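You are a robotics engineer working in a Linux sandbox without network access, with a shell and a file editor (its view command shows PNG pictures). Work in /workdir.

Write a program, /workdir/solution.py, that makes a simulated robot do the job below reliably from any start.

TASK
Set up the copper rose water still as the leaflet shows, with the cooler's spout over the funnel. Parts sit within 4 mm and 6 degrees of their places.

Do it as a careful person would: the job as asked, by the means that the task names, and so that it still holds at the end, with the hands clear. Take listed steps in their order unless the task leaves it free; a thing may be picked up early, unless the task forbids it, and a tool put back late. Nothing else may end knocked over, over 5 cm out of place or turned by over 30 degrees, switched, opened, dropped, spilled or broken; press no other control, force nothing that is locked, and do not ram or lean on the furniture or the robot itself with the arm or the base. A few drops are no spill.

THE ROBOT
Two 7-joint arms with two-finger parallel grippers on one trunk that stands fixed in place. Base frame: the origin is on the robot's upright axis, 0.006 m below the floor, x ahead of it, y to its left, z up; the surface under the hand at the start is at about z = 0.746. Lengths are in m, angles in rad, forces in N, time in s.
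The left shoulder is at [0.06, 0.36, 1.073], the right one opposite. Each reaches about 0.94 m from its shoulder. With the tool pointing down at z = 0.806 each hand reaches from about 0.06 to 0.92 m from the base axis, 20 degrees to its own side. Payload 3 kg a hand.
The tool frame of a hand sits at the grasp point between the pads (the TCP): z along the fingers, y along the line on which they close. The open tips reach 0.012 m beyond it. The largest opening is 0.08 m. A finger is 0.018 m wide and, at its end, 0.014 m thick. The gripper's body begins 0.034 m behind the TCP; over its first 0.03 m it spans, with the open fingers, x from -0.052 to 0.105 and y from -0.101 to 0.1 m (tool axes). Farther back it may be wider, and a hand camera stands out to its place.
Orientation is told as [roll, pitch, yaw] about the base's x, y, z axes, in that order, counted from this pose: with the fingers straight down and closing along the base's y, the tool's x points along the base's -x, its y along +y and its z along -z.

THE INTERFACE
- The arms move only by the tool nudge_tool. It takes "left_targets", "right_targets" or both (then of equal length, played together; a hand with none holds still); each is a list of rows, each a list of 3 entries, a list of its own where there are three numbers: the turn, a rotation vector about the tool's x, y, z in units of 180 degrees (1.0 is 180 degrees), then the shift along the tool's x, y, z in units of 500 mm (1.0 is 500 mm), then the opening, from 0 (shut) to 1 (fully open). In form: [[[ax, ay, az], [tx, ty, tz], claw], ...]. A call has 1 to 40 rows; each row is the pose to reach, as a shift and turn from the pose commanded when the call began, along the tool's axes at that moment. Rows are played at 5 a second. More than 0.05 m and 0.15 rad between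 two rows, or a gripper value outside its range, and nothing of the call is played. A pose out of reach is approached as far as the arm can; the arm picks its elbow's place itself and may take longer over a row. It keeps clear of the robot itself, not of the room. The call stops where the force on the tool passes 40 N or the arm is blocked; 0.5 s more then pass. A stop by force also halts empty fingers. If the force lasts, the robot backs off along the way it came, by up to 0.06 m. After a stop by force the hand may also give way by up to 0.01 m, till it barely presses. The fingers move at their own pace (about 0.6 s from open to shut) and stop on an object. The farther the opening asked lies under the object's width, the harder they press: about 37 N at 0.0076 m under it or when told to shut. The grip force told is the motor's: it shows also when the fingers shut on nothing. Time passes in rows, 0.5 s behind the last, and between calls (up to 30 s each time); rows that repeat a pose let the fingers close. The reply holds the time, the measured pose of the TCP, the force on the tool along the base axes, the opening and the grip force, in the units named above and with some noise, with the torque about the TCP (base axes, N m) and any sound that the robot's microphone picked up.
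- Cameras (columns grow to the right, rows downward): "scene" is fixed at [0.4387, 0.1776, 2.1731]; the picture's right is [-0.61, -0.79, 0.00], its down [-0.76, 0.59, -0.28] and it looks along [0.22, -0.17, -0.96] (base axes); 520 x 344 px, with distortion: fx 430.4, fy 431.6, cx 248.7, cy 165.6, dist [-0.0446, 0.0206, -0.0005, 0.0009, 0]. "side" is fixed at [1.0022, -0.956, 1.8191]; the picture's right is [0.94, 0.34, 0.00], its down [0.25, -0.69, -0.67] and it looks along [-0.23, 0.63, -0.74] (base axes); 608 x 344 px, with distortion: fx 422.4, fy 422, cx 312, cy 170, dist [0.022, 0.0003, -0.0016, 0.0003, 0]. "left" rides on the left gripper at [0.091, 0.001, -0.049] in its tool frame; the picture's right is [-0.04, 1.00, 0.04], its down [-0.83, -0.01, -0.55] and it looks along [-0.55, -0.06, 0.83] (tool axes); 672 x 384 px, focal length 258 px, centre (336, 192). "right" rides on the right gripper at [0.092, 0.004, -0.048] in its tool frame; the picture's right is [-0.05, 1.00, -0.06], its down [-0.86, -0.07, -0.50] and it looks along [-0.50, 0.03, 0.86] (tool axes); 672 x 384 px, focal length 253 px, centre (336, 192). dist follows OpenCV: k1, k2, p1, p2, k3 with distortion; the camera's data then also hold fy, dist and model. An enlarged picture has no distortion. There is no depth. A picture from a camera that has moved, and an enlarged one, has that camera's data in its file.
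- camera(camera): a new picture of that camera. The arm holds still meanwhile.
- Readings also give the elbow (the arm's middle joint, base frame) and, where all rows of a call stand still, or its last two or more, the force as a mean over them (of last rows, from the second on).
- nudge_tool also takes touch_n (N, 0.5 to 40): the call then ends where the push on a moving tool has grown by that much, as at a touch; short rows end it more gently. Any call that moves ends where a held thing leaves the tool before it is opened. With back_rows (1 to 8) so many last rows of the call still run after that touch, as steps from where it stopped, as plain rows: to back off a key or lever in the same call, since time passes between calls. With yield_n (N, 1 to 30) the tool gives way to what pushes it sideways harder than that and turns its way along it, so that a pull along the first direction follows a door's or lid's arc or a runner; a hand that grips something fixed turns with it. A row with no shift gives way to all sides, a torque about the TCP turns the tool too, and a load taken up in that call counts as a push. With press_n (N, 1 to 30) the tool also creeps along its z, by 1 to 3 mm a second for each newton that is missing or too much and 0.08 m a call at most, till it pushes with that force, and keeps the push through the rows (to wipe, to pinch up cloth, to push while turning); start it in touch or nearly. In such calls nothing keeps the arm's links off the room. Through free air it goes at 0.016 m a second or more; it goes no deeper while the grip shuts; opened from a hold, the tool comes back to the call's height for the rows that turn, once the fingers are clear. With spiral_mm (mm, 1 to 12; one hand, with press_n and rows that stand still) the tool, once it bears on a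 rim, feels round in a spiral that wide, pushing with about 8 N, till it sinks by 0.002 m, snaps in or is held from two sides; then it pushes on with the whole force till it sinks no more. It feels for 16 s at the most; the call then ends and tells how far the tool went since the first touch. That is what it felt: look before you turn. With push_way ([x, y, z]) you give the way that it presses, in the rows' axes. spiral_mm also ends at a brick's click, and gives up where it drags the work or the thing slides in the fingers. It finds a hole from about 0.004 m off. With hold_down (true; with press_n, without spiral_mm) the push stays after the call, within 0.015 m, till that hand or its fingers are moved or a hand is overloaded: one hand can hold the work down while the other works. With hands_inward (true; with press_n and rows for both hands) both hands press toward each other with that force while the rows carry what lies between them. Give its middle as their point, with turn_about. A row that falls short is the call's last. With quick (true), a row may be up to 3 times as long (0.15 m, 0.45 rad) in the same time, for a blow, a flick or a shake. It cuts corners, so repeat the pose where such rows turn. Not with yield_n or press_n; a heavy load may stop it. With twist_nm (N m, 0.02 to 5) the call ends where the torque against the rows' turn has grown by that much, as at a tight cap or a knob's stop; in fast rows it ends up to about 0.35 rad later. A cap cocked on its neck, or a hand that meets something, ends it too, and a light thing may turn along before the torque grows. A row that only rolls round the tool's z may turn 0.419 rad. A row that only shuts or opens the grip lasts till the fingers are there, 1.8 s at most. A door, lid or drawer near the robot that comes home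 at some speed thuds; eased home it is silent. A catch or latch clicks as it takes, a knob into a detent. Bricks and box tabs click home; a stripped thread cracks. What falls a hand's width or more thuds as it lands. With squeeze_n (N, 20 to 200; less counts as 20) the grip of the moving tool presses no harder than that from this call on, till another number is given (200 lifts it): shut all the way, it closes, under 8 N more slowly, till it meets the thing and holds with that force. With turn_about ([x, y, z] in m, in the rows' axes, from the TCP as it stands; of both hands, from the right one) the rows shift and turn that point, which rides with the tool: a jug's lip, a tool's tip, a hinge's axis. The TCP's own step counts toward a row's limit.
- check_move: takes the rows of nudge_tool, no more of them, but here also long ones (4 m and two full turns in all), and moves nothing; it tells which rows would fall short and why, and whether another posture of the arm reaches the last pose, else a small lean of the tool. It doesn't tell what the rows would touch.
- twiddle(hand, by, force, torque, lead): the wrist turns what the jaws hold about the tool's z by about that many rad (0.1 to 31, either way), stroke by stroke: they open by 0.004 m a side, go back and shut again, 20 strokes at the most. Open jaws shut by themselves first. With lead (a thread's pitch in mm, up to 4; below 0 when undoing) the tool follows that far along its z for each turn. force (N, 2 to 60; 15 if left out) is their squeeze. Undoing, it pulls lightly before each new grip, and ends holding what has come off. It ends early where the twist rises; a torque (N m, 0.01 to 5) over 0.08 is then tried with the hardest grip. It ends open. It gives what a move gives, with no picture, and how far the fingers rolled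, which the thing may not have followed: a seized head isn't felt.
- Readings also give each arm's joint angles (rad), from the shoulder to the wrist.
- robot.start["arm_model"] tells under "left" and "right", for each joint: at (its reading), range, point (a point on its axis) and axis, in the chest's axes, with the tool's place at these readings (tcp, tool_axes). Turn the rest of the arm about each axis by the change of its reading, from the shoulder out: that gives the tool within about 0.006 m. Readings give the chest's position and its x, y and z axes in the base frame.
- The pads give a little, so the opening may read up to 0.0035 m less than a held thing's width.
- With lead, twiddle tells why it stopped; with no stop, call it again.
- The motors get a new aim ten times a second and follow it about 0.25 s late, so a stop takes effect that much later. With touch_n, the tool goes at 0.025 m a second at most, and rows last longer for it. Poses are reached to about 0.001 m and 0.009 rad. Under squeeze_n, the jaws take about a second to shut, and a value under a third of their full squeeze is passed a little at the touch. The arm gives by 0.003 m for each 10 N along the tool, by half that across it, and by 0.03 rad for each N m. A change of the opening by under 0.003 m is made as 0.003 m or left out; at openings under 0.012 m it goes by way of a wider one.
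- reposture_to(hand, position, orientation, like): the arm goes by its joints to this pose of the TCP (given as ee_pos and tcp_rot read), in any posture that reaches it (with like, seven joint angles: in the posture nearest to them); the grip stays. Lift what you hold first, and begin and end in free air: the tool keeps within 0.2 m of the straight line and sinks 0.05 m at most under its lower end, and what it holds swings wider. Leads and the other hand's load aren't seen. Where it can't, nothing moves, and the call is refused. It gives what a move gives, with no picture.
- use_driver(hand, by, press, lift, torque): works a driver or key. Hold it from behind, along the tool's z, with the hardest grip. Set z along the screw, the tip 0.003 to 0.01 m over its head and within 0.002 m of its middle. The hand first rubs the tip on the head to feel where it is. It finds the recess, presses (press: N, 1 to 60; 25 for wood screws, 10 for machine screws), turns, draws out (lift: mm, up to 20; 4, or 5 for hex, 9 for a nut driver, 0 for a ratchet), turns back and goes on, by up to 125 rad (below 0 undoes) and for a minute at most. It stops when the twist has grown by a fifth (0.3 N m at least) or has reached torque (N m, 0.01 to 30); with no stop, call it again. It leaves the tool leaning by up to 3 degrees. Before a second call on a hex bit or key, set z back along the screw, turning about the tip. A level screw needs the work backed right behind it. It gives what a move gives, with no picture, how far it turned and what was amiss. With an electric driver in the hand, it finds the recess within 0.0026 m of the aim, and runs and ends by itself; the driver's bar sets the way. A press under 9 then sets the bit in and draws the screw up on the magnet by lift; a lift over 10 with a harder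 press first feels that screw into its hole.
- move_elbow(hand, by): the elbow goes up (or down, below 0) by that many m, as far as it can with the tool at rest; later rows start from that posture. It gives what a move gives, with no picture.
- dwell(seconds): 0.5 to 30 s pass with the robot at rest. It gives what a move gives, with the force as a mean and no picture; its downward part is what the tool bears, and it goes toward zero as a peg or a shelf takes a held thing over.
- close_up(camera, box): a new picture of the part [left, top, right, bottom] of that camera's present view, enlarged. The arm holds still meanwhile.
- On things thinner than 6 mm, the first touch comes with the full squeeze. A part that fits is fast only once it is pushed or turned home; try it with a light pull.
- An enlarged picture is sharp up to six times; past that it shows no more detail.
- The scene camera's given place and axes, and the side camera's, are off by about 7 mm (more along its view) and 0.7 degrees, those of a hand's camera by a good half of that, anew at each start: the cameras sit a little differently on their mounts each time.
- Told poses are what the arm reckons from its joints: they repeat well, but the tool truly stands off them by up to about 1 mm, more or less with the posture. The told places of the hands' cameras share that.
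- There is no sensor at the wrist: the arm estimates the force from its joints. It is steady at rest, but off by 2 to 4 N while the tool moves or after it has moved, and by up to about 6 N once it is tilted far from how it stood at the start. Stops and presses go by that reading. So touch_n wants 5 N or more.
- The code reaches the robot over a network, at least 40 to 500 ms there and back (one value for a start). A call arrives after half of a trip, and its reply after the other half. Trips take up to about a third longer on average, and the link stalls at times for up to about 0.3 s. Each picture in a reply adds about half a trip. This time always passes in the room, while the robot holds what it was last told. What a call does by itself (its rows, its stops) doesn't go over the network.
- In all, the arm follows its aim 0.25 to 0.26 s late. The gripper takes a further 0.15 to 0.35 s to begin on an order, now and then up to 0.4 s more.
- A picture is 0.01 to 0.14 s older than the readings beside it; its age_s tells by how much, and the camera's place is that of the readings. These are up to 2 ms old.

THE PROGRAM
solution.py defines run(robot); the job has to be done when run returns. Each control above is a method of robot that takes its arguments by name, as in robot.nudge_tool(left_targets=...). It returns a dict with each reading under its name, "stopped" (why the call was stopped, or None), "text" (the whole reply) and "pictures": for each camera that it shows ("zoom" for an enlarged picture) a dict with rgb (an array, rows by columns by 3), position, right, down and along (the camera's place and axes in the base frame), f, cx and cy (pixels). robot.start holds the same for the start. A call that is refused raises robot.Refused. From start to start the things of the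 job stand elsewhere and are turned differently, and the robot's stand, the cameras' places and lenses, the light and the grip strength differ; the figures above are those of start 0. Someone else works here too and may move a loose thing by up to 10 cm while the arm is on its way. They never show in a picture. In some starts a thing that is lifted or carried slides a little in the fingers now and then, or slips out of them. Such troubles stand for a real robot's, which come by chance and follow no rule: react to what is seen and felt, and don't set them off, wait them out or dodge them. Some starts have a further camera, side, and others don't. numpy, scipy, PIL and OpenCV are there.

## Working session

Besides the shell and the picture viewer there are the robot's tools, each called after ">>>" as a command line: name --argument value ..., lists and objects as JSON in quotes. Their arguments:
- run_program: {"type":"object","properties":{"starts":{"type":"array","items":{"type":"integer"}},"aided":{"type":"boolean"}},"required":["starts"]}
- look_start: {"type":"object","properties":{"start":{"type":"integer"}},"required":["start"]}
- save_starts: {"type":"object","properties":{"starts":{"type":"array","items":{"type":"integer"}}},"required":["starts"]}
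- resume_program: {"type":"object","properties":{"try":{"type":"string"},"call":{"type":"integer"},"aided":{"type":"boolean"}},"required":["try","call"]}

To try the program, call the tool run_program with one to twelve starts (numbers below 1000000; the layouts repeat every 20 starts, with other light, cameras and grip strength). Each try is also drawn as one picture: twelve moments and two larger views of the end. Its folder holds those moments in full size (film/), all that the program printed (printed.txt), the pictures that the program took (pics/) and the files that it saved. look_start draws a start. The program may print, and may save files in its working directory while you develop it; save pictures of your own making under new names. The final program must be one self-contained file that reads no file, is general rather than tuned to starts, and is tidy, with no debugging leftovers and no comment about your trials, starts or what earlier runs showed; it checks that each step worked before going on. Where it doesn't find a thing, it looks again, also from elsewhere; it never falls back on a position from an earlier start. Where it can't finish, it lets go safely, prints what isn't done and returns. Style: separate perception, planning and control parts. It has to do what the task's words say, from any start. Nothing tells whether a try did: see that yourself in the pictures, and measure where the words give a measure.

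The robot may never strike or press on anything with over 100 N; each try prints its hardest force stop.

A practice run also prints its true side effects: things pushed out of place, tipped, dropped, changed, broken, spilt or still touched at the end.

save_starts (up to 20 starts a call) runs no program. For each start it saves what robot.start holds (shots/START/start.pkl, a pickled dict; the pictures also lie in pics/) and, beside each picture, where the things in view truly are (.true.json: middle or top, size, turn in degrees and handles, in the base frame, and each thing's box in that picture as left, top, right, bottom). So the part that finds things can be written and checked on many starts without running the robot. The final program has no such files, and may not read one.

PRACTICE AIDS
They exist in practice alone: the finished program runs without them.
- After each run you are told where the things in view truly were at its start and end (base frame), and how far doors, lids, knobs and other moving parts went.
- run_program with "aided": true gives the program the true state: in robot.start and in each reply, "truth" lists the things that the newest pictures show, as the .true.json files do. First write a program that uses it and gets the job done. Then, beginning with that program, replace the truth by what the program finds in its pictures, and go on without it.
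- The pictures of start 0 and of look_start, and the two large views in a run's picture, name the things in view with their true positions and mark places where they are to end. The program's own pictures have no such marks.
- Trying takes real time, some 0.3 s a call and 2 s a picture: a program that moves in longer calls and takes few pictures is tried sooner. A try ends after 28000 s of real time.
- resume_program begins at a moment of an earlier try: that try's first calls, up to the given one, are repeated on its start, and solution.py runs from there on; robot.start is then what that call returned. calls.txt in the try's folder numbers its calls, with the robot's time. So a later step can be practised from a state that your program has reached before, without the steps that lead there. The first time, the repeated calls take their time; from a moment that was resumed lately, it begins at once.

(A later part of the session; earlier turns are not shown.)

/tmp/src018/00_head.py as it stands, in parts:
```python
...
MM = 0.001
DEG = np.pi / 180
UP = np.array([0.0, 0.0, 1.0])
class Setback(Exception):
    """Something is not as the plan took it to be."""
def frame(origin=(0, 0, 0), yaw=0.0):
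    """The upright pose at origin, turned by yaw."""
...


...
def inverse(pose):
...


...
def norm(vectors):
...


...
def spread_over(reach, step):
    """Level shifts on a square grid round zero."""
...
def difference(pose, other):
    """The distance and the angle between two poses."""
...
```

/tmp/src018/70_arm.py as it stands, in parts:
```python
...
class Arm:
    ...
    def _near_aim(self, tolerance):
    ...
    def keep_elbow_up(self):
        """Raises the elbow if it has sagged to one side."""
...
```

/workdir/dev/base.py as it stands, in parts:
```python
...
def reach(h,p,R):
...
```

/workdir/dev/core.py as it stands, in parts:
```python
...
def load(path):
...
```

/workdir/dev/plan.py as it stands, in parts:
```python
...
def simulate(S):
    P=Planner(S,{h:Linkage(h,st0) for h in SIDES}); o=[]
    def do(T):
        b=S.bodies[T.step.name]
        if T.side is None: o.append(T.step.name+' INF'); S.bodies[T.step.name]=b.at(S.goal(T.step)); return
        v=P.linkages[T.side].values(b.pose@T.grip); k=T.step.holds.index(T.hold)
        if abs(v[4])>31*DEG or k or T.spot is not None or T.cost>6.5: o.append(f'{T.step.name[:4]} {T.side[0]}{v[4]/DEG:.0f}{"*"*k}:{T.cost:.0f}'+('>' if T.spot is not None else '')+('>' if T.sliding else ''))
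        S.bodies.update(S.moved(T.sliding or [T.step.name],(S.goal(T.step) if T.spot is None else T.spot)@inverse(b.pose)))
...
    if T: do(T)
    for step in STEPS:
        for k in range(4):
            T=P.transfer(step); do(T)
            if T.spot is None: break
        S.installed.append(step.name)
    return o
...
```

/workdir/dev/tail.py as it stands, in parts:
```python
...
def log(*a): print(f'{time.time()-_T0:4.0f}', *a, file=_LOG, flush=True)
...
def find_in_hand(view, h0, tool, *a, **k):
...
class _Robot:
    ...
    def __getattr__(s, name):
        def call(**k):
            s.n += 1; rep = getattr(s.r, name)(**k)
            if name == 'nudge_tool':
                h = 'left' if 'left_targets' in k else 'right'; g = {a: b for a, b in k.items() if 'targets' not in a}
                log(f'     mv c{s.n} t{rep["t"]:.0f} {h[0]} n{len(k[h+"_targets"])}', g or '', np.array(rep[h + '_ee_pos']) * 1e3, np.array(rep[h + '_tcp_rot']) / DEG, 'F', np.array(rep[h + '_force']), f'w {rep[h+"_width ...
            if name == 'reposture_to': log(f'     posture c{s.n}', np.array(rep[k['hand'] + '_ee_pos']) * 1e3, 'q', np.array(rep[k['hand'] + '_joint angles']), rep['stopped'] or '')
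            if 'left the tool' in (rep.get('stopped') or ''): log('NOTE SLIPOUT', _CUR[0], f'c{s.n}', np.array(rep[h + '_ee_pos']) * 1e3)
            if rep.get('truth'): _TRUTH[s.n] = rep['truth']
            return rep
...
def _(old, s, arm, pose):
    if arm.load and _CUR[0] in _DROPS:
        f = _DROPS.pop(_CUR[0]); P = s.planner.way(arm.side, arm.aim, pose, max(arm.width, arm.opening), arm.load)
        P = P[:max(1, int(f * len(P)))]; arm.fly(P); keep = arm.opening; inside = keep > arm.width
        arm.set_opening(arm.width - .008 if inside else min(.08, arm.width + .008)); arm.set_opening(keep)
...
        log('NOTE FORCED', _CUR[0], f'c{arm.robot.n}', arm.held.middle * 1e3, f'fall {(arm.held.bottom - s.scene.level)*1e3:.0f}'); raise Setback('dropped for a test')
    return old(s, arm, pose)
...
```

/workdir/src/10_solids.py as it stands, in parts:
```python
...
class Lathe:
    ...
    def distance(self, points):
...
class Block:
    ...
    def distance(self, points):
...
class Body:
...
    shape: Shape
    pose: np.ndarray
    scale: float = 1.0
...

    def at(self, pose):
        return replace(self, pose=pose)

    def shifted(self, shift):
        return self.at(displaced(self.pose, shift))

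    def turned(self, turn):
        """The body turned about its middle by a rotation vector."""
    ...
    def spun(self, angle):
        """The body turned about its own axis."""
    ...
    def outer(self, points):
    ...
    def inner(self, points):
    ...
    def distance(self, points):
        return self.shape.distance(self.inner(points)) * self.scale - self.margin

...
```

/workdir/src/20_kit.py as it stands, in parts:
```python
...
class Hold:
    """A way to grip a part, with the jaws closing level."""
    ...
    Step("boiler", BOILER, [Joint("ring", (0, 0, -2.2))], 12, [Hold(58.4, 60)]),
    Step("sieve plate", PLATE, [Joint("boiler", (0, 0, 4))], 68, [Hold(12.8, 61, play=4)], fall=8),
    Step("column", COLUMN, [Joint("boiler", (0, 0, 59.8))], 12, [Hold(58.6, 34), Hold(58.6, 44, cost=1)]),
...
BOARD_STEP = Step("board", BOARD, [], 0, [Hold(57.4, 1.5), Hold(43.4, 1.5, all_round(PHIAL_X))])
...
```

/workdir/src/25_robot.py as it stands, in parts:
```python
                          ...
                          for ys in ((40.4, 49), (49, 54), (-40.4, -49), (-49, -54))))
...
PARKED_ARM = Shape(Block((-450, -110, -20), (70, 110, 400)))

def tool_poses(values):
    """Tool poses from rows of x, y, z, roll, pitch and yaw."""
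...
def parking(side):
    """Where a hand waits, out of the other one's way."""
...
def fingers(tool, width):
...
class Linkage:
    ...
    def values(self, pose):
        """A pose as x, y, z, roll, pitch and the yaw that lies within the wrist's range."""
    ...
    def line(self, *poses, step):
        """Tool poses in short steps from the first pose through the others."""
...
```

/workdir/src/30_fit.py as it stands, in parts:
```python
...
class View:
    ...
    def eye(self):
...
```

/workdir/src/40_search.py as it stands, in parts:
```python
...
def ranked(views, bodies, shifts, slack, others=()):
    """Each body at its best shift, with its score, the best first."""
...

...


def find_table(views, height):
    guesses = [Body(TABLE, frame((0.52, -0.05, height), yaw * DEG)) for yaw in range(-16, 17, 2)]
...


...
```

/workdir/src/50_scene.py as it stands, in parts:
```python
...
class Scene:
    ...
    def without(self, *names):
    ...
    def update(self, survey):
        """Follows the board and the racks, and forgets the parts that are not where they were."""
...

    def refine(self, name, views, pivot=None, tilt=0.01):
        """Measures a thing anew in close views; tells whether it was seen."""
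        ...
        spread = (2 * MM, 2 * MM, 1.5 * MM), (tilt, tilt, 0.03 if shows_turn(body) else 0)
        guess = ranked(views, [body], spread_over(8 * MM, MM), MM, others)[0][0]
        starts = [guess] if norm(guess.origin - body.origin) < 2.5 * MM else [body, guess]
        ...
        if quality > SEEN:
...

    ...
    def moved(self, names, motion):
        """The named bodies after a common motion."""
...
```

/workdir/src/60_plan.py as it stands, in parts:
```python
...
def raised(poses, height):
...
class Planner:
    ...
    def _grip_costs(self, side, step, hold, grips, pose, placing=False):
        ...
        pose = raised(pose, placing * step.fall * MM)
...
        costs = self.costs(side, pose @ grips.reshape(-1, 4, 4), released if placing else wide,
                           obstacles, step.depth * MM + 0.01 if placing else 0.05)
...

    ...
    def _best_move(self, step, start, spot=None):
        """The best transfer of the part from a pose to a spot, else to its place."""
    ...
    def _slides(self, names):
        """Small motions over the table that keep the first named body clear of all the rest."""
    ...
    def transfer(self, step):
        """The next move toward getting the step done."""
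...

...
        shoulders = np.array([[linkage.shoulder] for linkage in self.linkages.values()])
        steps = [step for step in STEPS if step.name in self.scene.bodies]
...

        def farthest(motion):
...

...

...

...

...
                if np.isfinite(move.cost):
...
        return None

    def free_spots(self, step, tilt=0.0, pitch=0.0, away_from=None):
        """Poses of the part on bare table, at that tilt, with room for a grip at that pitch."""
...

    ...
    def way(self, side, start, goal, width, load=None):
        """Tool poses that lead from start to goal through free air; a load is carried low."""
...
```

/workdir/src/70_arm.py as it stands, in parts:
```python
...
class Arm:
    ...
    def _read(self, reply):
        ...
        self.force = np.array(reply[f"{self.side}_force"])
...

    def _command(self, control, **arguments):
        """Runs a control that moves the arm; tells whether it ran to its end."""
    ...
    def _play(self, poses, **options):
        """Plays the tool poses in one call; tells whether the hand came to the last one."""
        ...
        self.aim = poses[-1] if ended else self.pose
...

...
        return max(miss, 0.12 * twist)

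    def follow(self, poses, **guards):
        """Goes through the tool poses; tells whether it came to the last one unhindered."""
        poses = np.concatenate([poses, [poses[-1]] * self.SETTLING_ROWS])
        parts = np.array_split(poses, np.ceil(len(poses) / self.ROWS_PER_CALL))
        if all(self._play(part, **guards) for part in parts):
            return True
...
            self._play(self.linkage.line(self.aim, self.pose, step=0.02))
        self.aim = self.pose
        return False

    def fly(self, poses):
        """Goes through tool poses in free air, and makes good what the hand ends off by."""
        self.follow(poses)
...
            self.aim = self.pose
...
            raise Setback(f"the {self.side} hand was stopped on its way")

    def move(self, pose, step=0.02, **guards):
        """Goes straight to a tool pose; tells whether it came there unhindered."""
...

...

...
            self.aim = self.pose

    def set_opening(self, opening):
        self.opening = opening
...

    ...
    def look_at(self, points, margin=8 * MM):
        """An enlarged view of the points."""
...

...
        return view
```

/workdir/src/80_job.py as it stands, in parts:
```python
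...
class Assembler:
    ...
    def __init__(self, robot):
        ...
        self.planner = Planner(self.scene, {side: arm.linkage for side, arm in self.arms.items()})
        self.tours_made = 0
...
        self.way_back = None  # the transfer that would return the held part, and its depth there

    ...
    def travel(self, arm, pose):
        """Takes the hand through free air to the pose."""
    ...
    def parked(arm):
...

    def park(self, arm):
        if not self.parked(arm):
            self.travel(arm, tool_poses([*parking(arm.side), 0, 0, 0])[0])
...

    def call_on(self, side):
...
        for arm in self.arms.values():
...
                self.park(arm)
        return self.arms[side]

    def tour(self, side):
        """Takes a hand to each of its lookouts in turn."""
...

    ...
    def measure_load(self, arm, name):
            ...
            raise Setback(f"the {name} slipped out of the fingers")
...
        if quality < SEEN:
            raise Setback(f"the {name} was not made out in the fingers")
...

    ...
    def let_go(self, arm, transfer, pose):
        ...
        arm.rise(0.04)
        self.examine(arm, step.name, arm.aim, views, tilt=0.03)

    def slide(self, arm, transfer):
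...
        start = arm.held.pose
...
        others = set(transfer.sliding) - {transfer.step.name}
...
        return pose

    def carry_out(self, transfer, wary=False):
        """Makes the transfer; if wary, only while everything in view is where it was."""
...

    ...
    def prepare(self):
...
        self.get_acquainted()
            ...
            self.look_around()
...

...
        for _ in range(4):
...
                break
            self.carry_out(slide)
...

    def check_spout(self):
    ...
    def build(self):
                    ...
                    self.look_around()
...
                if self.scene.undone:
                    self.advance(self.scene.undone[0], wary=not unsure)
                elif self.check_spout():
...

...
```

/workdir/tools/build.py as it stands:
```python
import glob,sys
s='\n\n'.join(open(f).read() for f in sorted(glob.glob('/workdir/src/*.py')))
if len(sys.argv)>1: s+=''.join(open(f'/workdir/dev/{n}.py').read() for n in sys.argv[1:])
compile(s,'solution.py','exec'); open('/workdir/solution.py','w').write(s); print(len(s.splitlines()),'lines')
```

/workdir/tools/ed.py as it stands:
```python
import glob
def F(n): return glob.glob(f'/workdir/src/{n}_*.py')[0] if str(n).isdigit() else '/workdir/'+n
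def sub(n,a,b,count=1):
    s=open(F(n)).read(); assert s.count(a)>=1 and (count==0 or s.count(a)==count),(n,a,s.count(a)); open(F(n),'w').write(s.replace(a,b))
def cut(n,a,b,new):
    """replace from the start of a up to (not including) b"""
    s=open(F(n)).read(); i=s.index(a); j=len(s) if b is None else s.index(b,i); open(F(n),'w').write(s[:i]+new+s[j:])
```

View /workdir/pics/m.png

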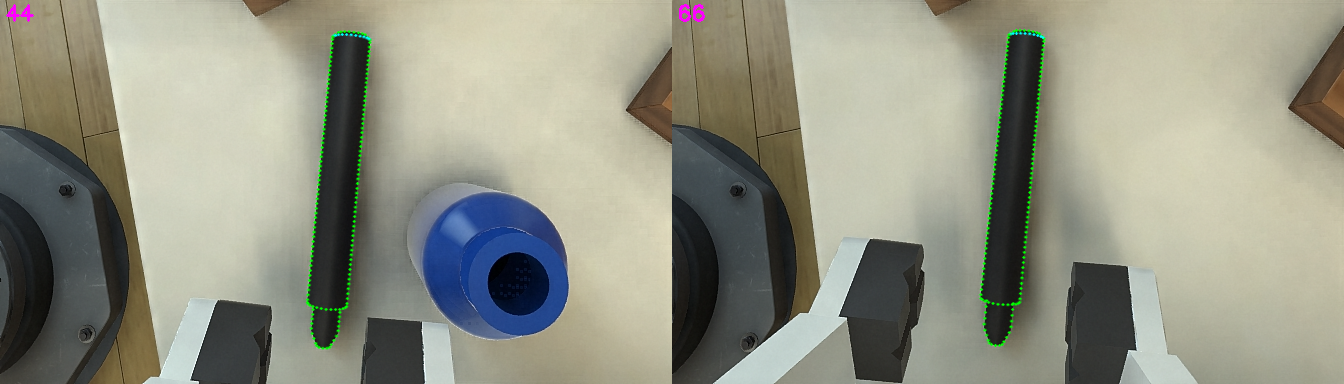

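```bash
cd /workdir && cat > /tmp/e.py <<'E'
from ed import *
sub(20,'[Hold(12.8, 61, play=4)], fall=5)','[Hold(12.8, 61, play=4)], fall=8)')
sub(10,'''    """A shape at a pose and a scale."""
    shape: Shape
    pose: np.ndarray
    scale: float = 1.0
''','''    """A shape at a pose and a scale, with a margin that distances are counted from."""
    shape: Shape
    pose: np.ndarray
    scale: float = 1.0
    margin: float = 0.0
''')
sub(10,'self.shape.distance(self.inner(points)) * self.scale','self.shape.distance(self.inner(points)) * self.scale - self.margin')
sub(60,'''        obstacles = [*self.scene.without(step.name), Body(step.shape, pose, self.scene.scale)]
''','''        loose = [other.name for other in self.scene.undone]
        obstacles = [replace(body, margin=2.5 * MM * (name in loose))
                     for name, body in self.scene.bodies.items() if name != step.name]
        obstacles.append(Body(step.shape, pose, self.scene.scale))
''')
cut(60,'    def board_move(self):','        shoulders =','''    def place_for_board(self):
        """The board's pose, or a near one with its far seats within reach if they aren't."""
''')
cut(60,'        if farthest(np.eye(4)) < self.EASY_REACH:','    def free_spots','''        slides = [(np.eye(4), 0)]
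        if farthest(np.eye(4)) > self.EASY_REACH:
            slides += self._slides(["board"])
        motion, _ = min(slides, key=lambda slide: farthest(slide[0]) + 0.3 * slide[1])
        return motion @ self.scene.bodies["board"].pose

    def board_move(self, spot):
        """A slide of the board by the collar that has farthest to go; None if there's no more to do."""
        board = self.scene.bodies["board"]

        def way_left(hold):
            collar = np.array([hold.places[0][0], 0, 0]) * MM
            return norm(board.at(spot).outer(collar) - board.outer(collar))

        for hold in sorted(BOARD_STEP.holds, key=way_left, reverse=True):
            if way_left(hold) > 5 * MM:
                move = self._best_move(replace(BOARD_STEP, holds=[hold]), board.pose, spot)
                if np.isfinite(move.cost):
                    return replace(move, sliding=("board",))
        return None

''')
sub(80,'''        slide = self.planner.board_move()
        if slide:
            self.carry_out(slide)
''','''        self.board_spot = self.planner.place_for_board()

    def draw_board_near(self):
        for _ in range(4):
            slide = self.planner.board_move(self.board_spot)
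            if not slide:
                break
            self.carry_out(slide)
        self.board_spot = None
''')
sub(80,'''"""Gets to know the table, and draws the board nearer if its seats are out of reach."""''','''"""Gets to know the table, and settles where the board has to stand."""''')
sub(80,'''        self.tours_made = 0
''','''        self.tours_made = 0
        self.board_spot = None  # where the board has yet to be drawn
''')
sub(80,'''                if self.scene.undone:
                    self.advance''','''                if self.board_spot is not None:
                    self.draw_board_near()
                if self.scene.undone:
                    self.advance''')
cut(80,'    def slide(self','    def carry_out','''    def slide(self, arm, transfer):
        """Draws the held thing over the table toward its spot; returns the pose that it came to."""
        start = arm.held.pose
        target = transfer.spot @ inverse(arm.load.pose)
        arm.move(raised(target, arm.aim[2, 3] - target[2, 3]), 2 * MM, touch_n=15)
        pose = find_swivel(arm.look_at_load(), arm.held, arm.pose[:3, 3]).pose
        others = set(transfer.sliding) - {transfer.step.name}
        self.scene.bodies.update(self.scene.moved(others, pose @ inverse(start)))
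        return pose

''')
sub(80,', tilt=0.03, twist=14 if transfer.sliding else 0)',', tilt=0.03)')
sub(80,'''        points = arm.held.filling
        view = arm.look_at([points, points - 0.015 * UP])
        view.screens = fingers(arm.pose, arm.width)
        held, quality = find_in_hand(view, arm.held, arm.pose)
''','''        held, quality = find_in_hand(arm.look_at_load(), arm.held, arm.pose)
''')
sub(50,', tilt=0.01, twist=0)',', tilt=0.01)')
sub(50,'''        turns = [body.spun(angle * DEG) for angle in range(-twist, twist + 1)]
        guess = ranked(views, turns, spread''','''        guess = ranked(views, [body], spread''')
sub(40,'''def find_table(''','''def find_swivel(view, body, pivot):
    """A body that may have turned about the upright through the pivot."""
    turns = [body.at(frame(pivot, yaw * DEG) @ frame(-pivot) @ body.pose) for yaw in range(-28, 29)]
    return ranked([view], turns, spread_over(3 * MM, MM), 2 * MM)[0][0]


def find_table(''')
open(F(70),'a').write('''
    def look_at_load(self):
        points = self.held.filling
        view = self.look_at([points, points - 0.015 * UP])
        view.screens = fingers(self.pose, self.width)
        return view
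''')
cut(70,'    def keep_elbow_up','    def set_opening','''    def straighten(self):
        """Brings the parked arm back into its plain posture."""
        if self.wryness > 0.15:
            self._command(self.robot.reposture_to, hand=self.side, position=parking(self.side).tolist(),
                          orientation=[0, 0, 0], like=PARKED_JOINTS)
            self.aim = self.pose

''')
sub(70,'''        self.elbow = np.array(reply[f"{self.side}_elbow"])
''','''        self.wryness = abs(reply[f"{self.side}_joint angles"][2])
''')
cut(70,'        return ended and self._near_aim(5 * MM)','    def move(self','''        return ended and self._off(self.aim) < 5 * MM

    def _off(self, pose):
        """How far the hand is from the pose."""
        miss, twist = difference(pose, self.pose)
        return max(miss, 0.12 * twist)

    def follow(self, poses, **guards):
        """Goes through the tool poses; tells whether it came to the last one unhindered."""
        poses = np.concatenate([poses, [poses[-1]] * self.SETTLING_ROWS])
        parts = np.array_split(poses, np.ceil(len(poses) / self.ROWS_PER_CALL))
        if all(self._play(part, **guards) for part in parts):
            return True
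        if norm(self.force) > 5 and self._off(self.aim) > MM:
            self._play(self.linkage.line(self.aim, self.pose, step=0.02))
        self.aim = self.pose
        return False

    def fly(self, poses):
        """Goes through tool poses in free air, and makes good what the hand ends off by."""
        self.follow(poses)
        if 1.2 * MM < self._off(poses[-1]) < 12 * MM:
            self.aim = self.pose
            self.follow(poses[-1:], touch_n=15)
        if self._off(poses[-1]) > 5 * MM:
            raise Setback(f"the {self.side} hand was stopped on its way")

''')
sub(25,'''PARKED_ARM =''','''PARKED_JOINTS = [0, -0.5, 0, 1.9, 0, 1.7, 0]
PARKED_ARM =''')
sub(80,'''        if not arm.load:
            arm.keep_elbow_up()
''','')
cut(80,'    def park(self','    def tour(','''    def park(self, arm):
        if not self.parked(arm):
            self.travel(arm, tool_poses([*parking(arm.side), 0, 0, 0])[0])
            arm.straighten()

    def call_on(self, side):
        """The arm of that side, in a plain posture and with the other one out of its way."""
        for arm in sorted(self.arms.values(), key=self.parked):
            if arm.side != side or arm.wryness > 0.4:
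                self.park(arm)
        return self.arms[side]

''')
sub(80,'for arm in sorted(self.arms.values(), key=self.parked):','for arm in self.arms.values():')
sub('dev/tail.py',"if name == 'move_elbow': log(f'     elbow c{s.n}', k, 'q',","if name == 'reposture_to': log(f'     posture c{s.n}', np.array(rep[k['hand'] + '_ee_pos']) * 1e3, 'q',")
sub('dev/plan.py','T=P.board_move()','T=P.board_move(P.place_for_board())')
sub('dev/tail.py',"arm.set_opening(keep)\n","arm.set_opening(keep)\n        if not arm.empty: arm.set_opening(.04 if inside else .08); arm.set_opening(keep)\n")
E
PYTHONPATH=tools python /tmp/e.py; python tools/build.py tail
(python dev/plan.py 0 1 2 3 4 5 6 7 8 9 > /tmp/p0.txt 2>&1 &  python dev/plan.py 10 11 12 13 14 15 16 17 18 19 > /tmp/p1.txt 2>&1; wait; cat /tmp/p0.txt /tmp/p1.txt)
```

```text
2238 lines
0 colu r18*:4 coil l42:6 (4s)
1 burn r12*:6 ring l24:7 colu l30*:5 phia l0:8> (10s)
2 firs r24*:6 ring l42:7 colu l24*:5 (4s)
3 firs l36:6 colu r24*:4 pipe r36:4 (4s)
4 burn r24*:6 ring l36*:7 colu r18*:4 cool l12:10> (19s)
5 (4s)
6 pipe r18:12>> (8s)
7 burn r0:10> firs l18*:5 colu l-6*:4 peta r42:5 pipe r42:6 ther r36:5 (7s)
8 (5s)
9 colu l24*:4 cool r6*:4 (4s)
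10 colu l0*:4 (5s)
11 burn l42*:9 ring l36*:9 colu l30*:6 dome l36:3 pipe r36:4 (11s)
12 phia r12*:4 pipe r36:5 (4s)
13 burn l-12*:5 (5s)
14 burn r36:6 colu l0:23> ring l36:15> boil l36:4 colu l36*:6 (14s)
15 boar l24:4>> ring l42*:10 (8s)
16 peta r36:5 cool r-24*:5 pipe r36:5 ther r36:5 (4s)
17 cool l30*:5 pipe r36:5 ther r36:5 (4s)
18 boar l24:4>> cool r-12*:4 pipe r-6:12>> (10s)
19 boar r30:4>> burn l24*:6 pipe r-12:13>> pipe r36:4 (9s)
```

>>> run_program --starts '[11,14,15,16,18,19]' --aided true

```text
start 11: the program ran to its end; ended at 1398 s after 607 calls; force stops 0; side effects: none; picture: runs/021_start11/film.png
truly, at the start (base frame, m): spirit burner middle [0.682, 0.372, 0.75], turned -99.0 degrees; tripod leg middle [0.615, 0.188, 0.779], turned 167.0 degrees; tripod leg middle [0.625, 0.147, 0.779], turned -34.0 degrees; tripod leg middle [0.636, 0.105, 0.779], turned 130.0 degrees; tripod ring middle [0.887, 0.114, 0.736], turned -74.0 degrees; copper boiler middle [0.663, 0.013, 0.765], turned -90.0 degrees; sieve plate middle [0.74, 0.102, 0.765], turned -95.0 degrees; copper column middle [0.924, 0.261, 0.761], turned -122.0 degrees; petal sieve middle [0.638, -0.235, 0.757], turned -94.0 degrees; copper dome middle [0.731, 0.194, 0.762], turned -97.0 degrees; wooden pillar middle [0.6, -0.495, 0.797], turned 156.0 degrees; blue phial middle [0.74, -0.55, 0.761], turned -97.0 degrees; small funnel middle [0.588, -0.43, 0.759], turned -13.0 degrees; copper cooler middle [0.711, -0.328, 0.767], turned -131.0 degrees; cooling coil middle [0.758, -0.442, 0.771], turned -129.0 degrees; swan neck pipe middle [0.846, -0.487, 0.782], turned 82.0 degrees
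truly, at the end (base frame, m): spirit burner middle [0.848, -0.053, 0.771], turned 102.0 degrees; tripod leg middle [0.89, -0.077, 0.779], turned -145.0 degrees; tripod leg middle [0.846, -0.004, 0.779], turned 41.0 degrees; tripod leg middle [0.805, -0.078, 0.779], turned 145.0 degrees; tripod ring middle [0.854, -0.057, 0.817], turned -119.0 degrees; copper boiler middle [0.846, -0.053, 0.845], turned 106.0 degrees; sieve plate middle [0.847, -0.053, 0.848], turned -64.0 degrees; copper column middle [0.846, -0.053, 0.897], turned -132.0 degrees; petal sieve middle [0.846, -0.053, 0.914], turned 117.0 degrees; copper dome middle [0.846, -0.054, 0.945], turned 3.0 degrees; wooden pillar middle [0.79, -0.157, 0.795], turned -175.0 degrees; blue phial middle [0.761, -0.208, 0.781], turned -116.0 degrees; small funnel middle [0.762, -0.208, 0.815], turned 67.0 degrees; copper cooler middle [0.781, -0.171, 0.877], turned -119.0 degrees; cooling coil middle [0.79, -0.157, 0.897], turned -119.0 degrees; swan neck pipe middle [0.817, -0.106, 0.971], turned -118.0 degrees
The still is set up.

start 14: the program ran to its end; ended at 2113 s after 845 calls; force stops 0; side effects: none; picture: runs/021_start14/film.png
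truly, at the start (base frame, m): spirit burner middle [0.648, 0.23, 0.768], turned -55.0 degrees; tripod leg middle [0.67, 0.129, 0.798], turned -97.0 degrees; tripod leg middle [0.644, 0.093, 0.798], turned 78.0 degrees; tripod leg middle [0.618, 0.057, 0.798], turned -114.0 degrees; tripod ring middle [0.886, 0.102, 0.753], turned -106.0 degrees; copper boiler middle [0.889, 0.218, 0.784], turned -123.0 degrees; sieve plate middle [0.633, -0.026, 0.784], turned -93.0 degrees; copper column middle [0.773, 0.079, 0.779], turned -89.0 degrees; petal sieve middle [0.621, -0.167, 0.775], turned -114.0 degrees; copper dome middle [0.621, -0.473, 0.78], turned -102.0 degrees; wooden pillar middle [0.649, -0.377, 0.816], turned -32.0 degrees; blue phial middle [0.703, -0.503, 0.779], turned -81.0 degrees; small funnel middle [0.626, -0.312, 0.777], turned 38.0 degrees; copper cooler middle [0.726, -0.404, 0.785], turned -119.0 degrees; cooling coil middle [0.729, 0.191, 0.79], turned -122.0 degrees; swan neck pipe middle [0.834, -0.522, 0.801], turned 67.0 degrees
truly, at the end (base frame, m): spirit burner middle [0.84, -0.1, 0.79], turned -87.0 degrees; tripod leg middle [0.796, -0.125, 0.798], turned -93.0 degrees; tripod leg middle [0.842, -0.049, 0.798], turned 43.0 degrees; tripod leg middle [0.884, -0.126, 0.798], turned 159.0 degrees; tripod ring middle [0.848, -0.105, 0.837], turned -121.0 degrees; copper boiler middle [0.841, -0.101, 0.866], turned -173.0 degrees; sieve plate middle [0.841, -0.1, 0.87], turned 95.0 degrees; copper column middle [0.842, -0.101, 0.92], turned 59.0 degrees; petal sieve middle [0.841, -0.1, 0.937], turned 75.0 degrees; copper dome middle [0.841, -0.101, 0.969], turned 143.0 degrees; wooden pillar middle [0.778, -0.205, 0.814], turned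 -13.0 degrees; blue phial middle [0.747, -0.257, 0.8], turned -161.0 degrees; small funnel middle [0.748, -0.256, 0.836], turned 107.0 degrees; copper cooler middle [0.769, -0.22, 0.9], turned -121.0 degrees; cooling coil middle [0.778, -0.205, 0.92], turned -54.0 degrees; swan neck pipe middle [0.809, -0.154, 0.997], turned -121.0 degrees
Setback: the petal sieve is not where it was.
Setback: the thermometer is not where it was.
Setback: the left hand was stopped on its way.
Setback: the cooler was not made out in the fingers.
The still is set up.

start 15: the program ran to its end; ended at 1905 s after 764 calls; force stops 0; side effects: none; picture: runs/021_start15/film.png
truly, at the start (base frame, m): spirit burner middle [0.722, 0.231, 0.758], turned -62.0 degrees; tripod leg middle [0.61, 0.212, 0.787], turned 105.0 degrees; tripod leg middle [0.62, 0.171, 0.787], turned 117.0 degrees; tripod leg middle [0.63, 0.13, 0.787], turned -124.0 degrees; tripod ring middle [0.924, 0.166, 0.744], turned -68.0 degrees; copper boiler middle [0.853, 0.316, 0.773], turned -105.0 degrees; sieve plate middle [0.72, -0.385, 0.773], turned -92.0 degrees; copper column middle [0.767, 0.322, 0.768], turned -65.0 degrees; petal sieve middle [0.678, -0.097, 0.764], turned -114.0 degrees; copper dome middle [0.632, 0.358, 0.769], turned -97.0 degrees; wooden pillar middle [0.656, -0.2, 0.803], turned -97.0 degrees; blue phial middle [0.64, 0.078, 0.768], turned -109.0 degrees; small funnel middle [0.668, -0.264, 0.766], turned 71.0 degrees; copper cooler middle [0.787, -0.267, 0.774], turned -94.0 degrees; cooling coil middle [0.822, -0.473, 0.779], turned -104.0 degrees; swan neck pipe middle [0.899, -0.319, 0.789], turned -70.0 degrees
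truly, at the end (base frame, m): spirit burner middle [0.81, 0.041, 0.778], turned -103.0 degrees; tripod leg middle [0.764, 0.059, 0.787], turned 167.0 degrees; tripod leg middle [0.817, -0.006, 0.787], turned -78.0 degrees; tripod leg middle [0.847, 0.072, 0.787], turned 112.0 degrees; tripod ring middle [0.815, 0.047, 0.824], turned -51.0 degrees; copper boiler middle [0.81, 0.042, 0.851], turned -146.0 degrees; sieve plate middle [0.81, 0.043, 0.855], turned 107.0 degrees; copper column middle [0.809, 0.042, 0.902], turned 97.0 degrees; petal sieve middle [0.81, 0.042, 0.919], turned -85.0 degrees; copper dome middle [0.809, 0.042, 0.95], turned 62.0 degrees; wooden pillar middle [0.656, -0.2, 0.803], turned -97.0 degrees; blue phial middle [0.64, 0.078, 0.768], turned -109.0 degrees; small funnel middle [0.668, -0.264, 0.766], turned 71.0 degrees; copper cooler middle [0.787, -0.267, 0.774], turned -94.0 degrees; cooling coil middle [0.822, -0.473, 0.779], turned -104.0 degrees; swan neck pipe middle [0.899, -0.319, 0.789], turned -70.0 degrees
Setback: the column is not where it was.
Setback: the phial can't be placed as it is held.
Setback: no hand can bring the phial to its place.
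Setback: no hand can bring the phial to its place.
Setback: no hand can bring the phial to its place.
Setback: no hand can bring the phial to its place.
Setback: no hand can bring the phial to its place.
Setback: no hand can bring the phial to its place.
Setback: no hand can bring the phial to its place.
Not done: phial, pillar, funnel, cooler, coil, pipe, thermometer.

start 16: the program ran to its end; ended at 2275 s after 838 calls; force stops 0; side effects: none; picture: runs/021_start16/film.png
truly, at the start (base frame, m): spirit burner middle [0.689, -0.093, 0.764], turned -100.0 degrees; tripod leg middle [0.596, 0.281, 0.793], turned 25.0 degrees; tripod leg middle [0.604, 0.24, 0.793], turned 63.0 degrees; tripod leg middle [0.613, 0.199, 0.793], turned -146.0 degrees; tripod ring middle [0.845, 0.285, 0.75], turned -98.0 degrees; copper boiler middle [0.905, 0.431, 0.779], turned -58.0 degrees; sieve plate middle [0.611, 0.109, 0.779], turned -66.0 degrees; copper column middle [0.697, 0.376, 0.774], turned -69.0 degrees; petal sieve middle [0.839, -0.421, 0.77], turned -116.0 degrees; copper dome middle [0.622, 0.385, 0.775], turned -124.0 degrees; wooden pillar middle [0.652, -0.152, 0.81], turned -150.0 degrees; blue phial middle [0.696, 0.225, 0.774], turned -94.0 degrees; small funnel middle [0.696, -0.2, 0.772], turned -174.0 degrees; copper cooler middle [0.8, -0.212, 0.78], turned -74.0 degrees; cooling coil middle [0.81, -0.304, 0.785], turned -66.0 degrees; swan neck pipe middle [0.925, -0.311, 0.796], turned -103.0 degrees
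truly, at the end (base frame, m): spirit burner middle [0.839, 0.1, 0.785], turned 17.0 degrees; tripod leg middle [0.809, 0.139, 0.793], turned 101.0 degrees; tripod leg middle [0.819, 0.055, 0.793], turned -93.0 degrees; tripod leg middle [0.886, 0.106, 0.793], turned 88.0 degrees; tripod ring middle [0.846, 0.101, 0.83], turned -83.0 degrees; copper boiler middle [0.839, 0.1, 0.858], turned -51.0 degrees; sieve plate middle [0.84, 0.101, 0.861], turned 100.0 degrees; copper column middle [0.839, 0.1, 0.909], turned 98.0 degrees; petal sieve middle [0.84, 0.1, 0.926], turned -160.0 degrees; copper dome middle [0.839, 0.1, 0.957], turned 43.0 degrees; wooden pillar middle [0.852, -0.017, 0.808], turned 156.0 degrees; blue phial middle [0.859, -0.075, 0.795], turned -127.0 degrees; small funnel middle [0.86, -0.075, 0.829], turned -70.0 degrees; copper cooler middle [0.855, -0.033, 0.89], turned -83.0 degrees; cooling coil middle [0.853, -0.016, 0.91], turned -130.0 degrees; swan neck pipe middle [0.849, 0.042, 0.983], turned -81.0 degrees
Setback: the thermometer is not where it was.
Setback: no hand can bring the thermometer to its place.
Setback: no hand can bring the thermometer to its place.
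Setback: no hand can bring the thermometer to its place.
Setback: no hand can bring the thermometer to its place.
Setback: no hand can bring the thermometer to its place.
Setback: no hand can bring the thermometer to its place.
Setback: no hand can bring the thermometer to its place.
Not done: thermometer.

start 18: the program ran to its end; ended at 1806 s after 710 calls; force stops 0; side effects: none; picture: runs/021_start18/film.png
truly, at the start (base frame, m): spirit burner middle [0.617, 0.378, 0.769], turned -131.0 degrees; tripod leg middle [0.626, 0.28, 0.798], turned -176.0 degrees; tripod leg middle [0.633, 0.238, 0.798], turned 19.0 degrees; tripod leg middle [0.641, 0.196, 0.798], turned 118.0 degrees; tripod ring middle [0.887, 0.214, 0.754], turned -99.0 degrees; copper boiler middle [0.743, 0.315, 0.784], turned -135.0 degrees; sieve plate middle [0.68, 0.063, 0.784], turned -77.0 degrees; copper column middle [0.857, 0.385, 0.779], turned -69.0 degrees; petal sieve middle [0.65, -0.106, 0.775], turned -74.0 degrees; copper dome middle [0.727, 0.154, 0.78], turned -89.0 degrees; wooden pillar middle [0.64, -0.318, 0.815], turned -17.0 degrees; blue phial middle [0.678, -0.488, 0.779], turned -72.0 degrees; small funnel middle [0.638, -0.251, 0.777], turned -18.0 degrees; copper cooler middle [0.724, -0.316, 0.785], turned -82.0 degrees; cooling coil middle [0.769, -0.384, 0.79], turned -84.0 degrees; swan neck pipe middle [0.848, -0.407, 0.801], turned 78.0 degrees
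truly, at the end (base frame, m): spirit burner middle [0.802, 0.025, 0.789], turned 90.0 degrees; tripod leg middle [0.771, 0.064, 0.798], turned -123.0 degrees; tripod leg middle [0.784, -0.021, 0.798], turned 167.0 degrees; tripod leg middle [0.851, 0.033, 0.798], turned -12.0 degrees; tripod ring middle [0.81, 0.027, 0.836], turned -81.0 degrees; copper boiler middle [0.802, 0.026, 0.864], turned 19.0 degrees; sieve plate middle [0.801, 0.027, 0.867], turned 76.0 degrees; copper column middle [0.803, 0.027, 0.916], turned -92.0 degrees; petal sieve middle [0.804, 0.027, 0.933], turned -97.0 degrees; copper dome middle [0.802, 0.026, 0.964], turned 99.0 degrees; wooden pillar middle [0.82, -0.093, 0.813], turned -50.0 degrees; blue phial middle [0.829, -0.152, 0.8], turned -144.0 degrees; small funnel middle [0.829, -0.152, 0.834], turned 120.0 degrees; copper cooler middle [0.823, -0.109, 0.896], turned -81.0 degrees; cooling coil middle [0.821, -0.092, 0.916], turned 4.0 degrees; swan neck pipe middle [0.812, -0.033, 0.991], turned -81.0 degrees
Setback: the sieve plate is not where it was.
The still is set up.

start 19: the program ran to its end; ended at 2435 s after 883 calls; force stops 0; side effects: none; picture: runs/021_start19/film.png
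truly, at the start (base frame, m): spirit burner middle [0.682, 0.221, 0.753], turned -90.0 degrees; tripod leg middle [0.606, 0.291, 0.783], turned 35.0 degrees; tripod leg middle [0.603, 0.249, 0.783], turned 24.0 degrees; tripod leg middle [0.601, 0.206, 0.783], turned 134.0 degrees; tripod ring middle [0.827, 0.239, 0.739], turned -114.0 degrees; copper boiler middle [0.822, 0.367, 0.768], turned -77.0 degrees; sieve plate middle [0.659, 0.11, 0.768], turned -95.0 degrees; copper column middle [0.693, 0.339, 0.764], turned -125.0 degrees; petal sieve middle [0.594, -0.07, 0.76], turned -75.0 degrees; copper dome middle [0.725, 0.431, 0.765], turned -97.0 degrees; wooden pillar middle [0.612, -0.423, 0.8], turned 129.0 degrees; blue phial middle [0.751, -0.428, 0.764], turned -102.0 degrees; small funnel middle [0.611, -0.357, 0.762], turned -72.0 degrees; copper cooler middle [0.621, -0.177, 0.77], turned -91.0 degrees; cooling coil middle [0.757, -0.256, 0.775], turned -108.0 degrees; swan neck pipe middle [0.881, -0.353, 0.785], turned 119.0 degrees
truly, at the end (base frame, m): spirit burner middle [0.792, 0.016, 0.774], turned 176.0 degrees; tripod leg middle [0.751, 0.044, 0.783], turned -16.0 degrees; tripod leg middle [0.788, -0.033, 0.783], turned 34.0 degrees; tripod leg middle [0.836, 0.037, 0.783], turned 14.0 degrees; tripod ring middle [0.791, 0.008, 0.82], turned 176.0 degrees; copper boiler middle [0.791, 0.016, 0.848], turned -102.0 degrees; sieve plate middle [0.791, 0.016, 0.852], turned 61.0 degrees; copper column middle [0.791, 0.016, 0.9], turned 10.0 degrees; petal sieve middle [0.791, 0.017, 0.917], turned 121.0 degrees; copper dome middle [0.791, 0.015, 0.948], turned 58.0 degrees; wooden pillar middle [0.843, -0.091, 0.798], turned 114.0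 degrees; blue phial middle [0.868, -0.144, 0.784], turned 84.0 degrees; small funnel middle [0.868, -0.144, 0.819], turned 32.0 degrees; copper cooler middle [0.85, -0.106, 0.88], turned -64.0 degrees; cooling coil middle [0.724, -0.198, 0.775], turned -108.0 degrees; swan neck pipe middle [0.881, -0.353, 0.785], turned 119.0 degrees
Setback: the coil is not where it was.
Setback: no hand can bring the coil to its place.
Setback: no hand can bring the coil to its place.
Setback: no hand can bring the coil to its place.
Setback: no hand can bring the coil to its place.
Setback: no hand can bring the coil to its place.
Setback: no hand can bring the coil to its place.
Setback: no hand can bring the coil to its place.
Setback: no hand can bring the coil to its place.
Not done: coil, pipe, thermometer.
```

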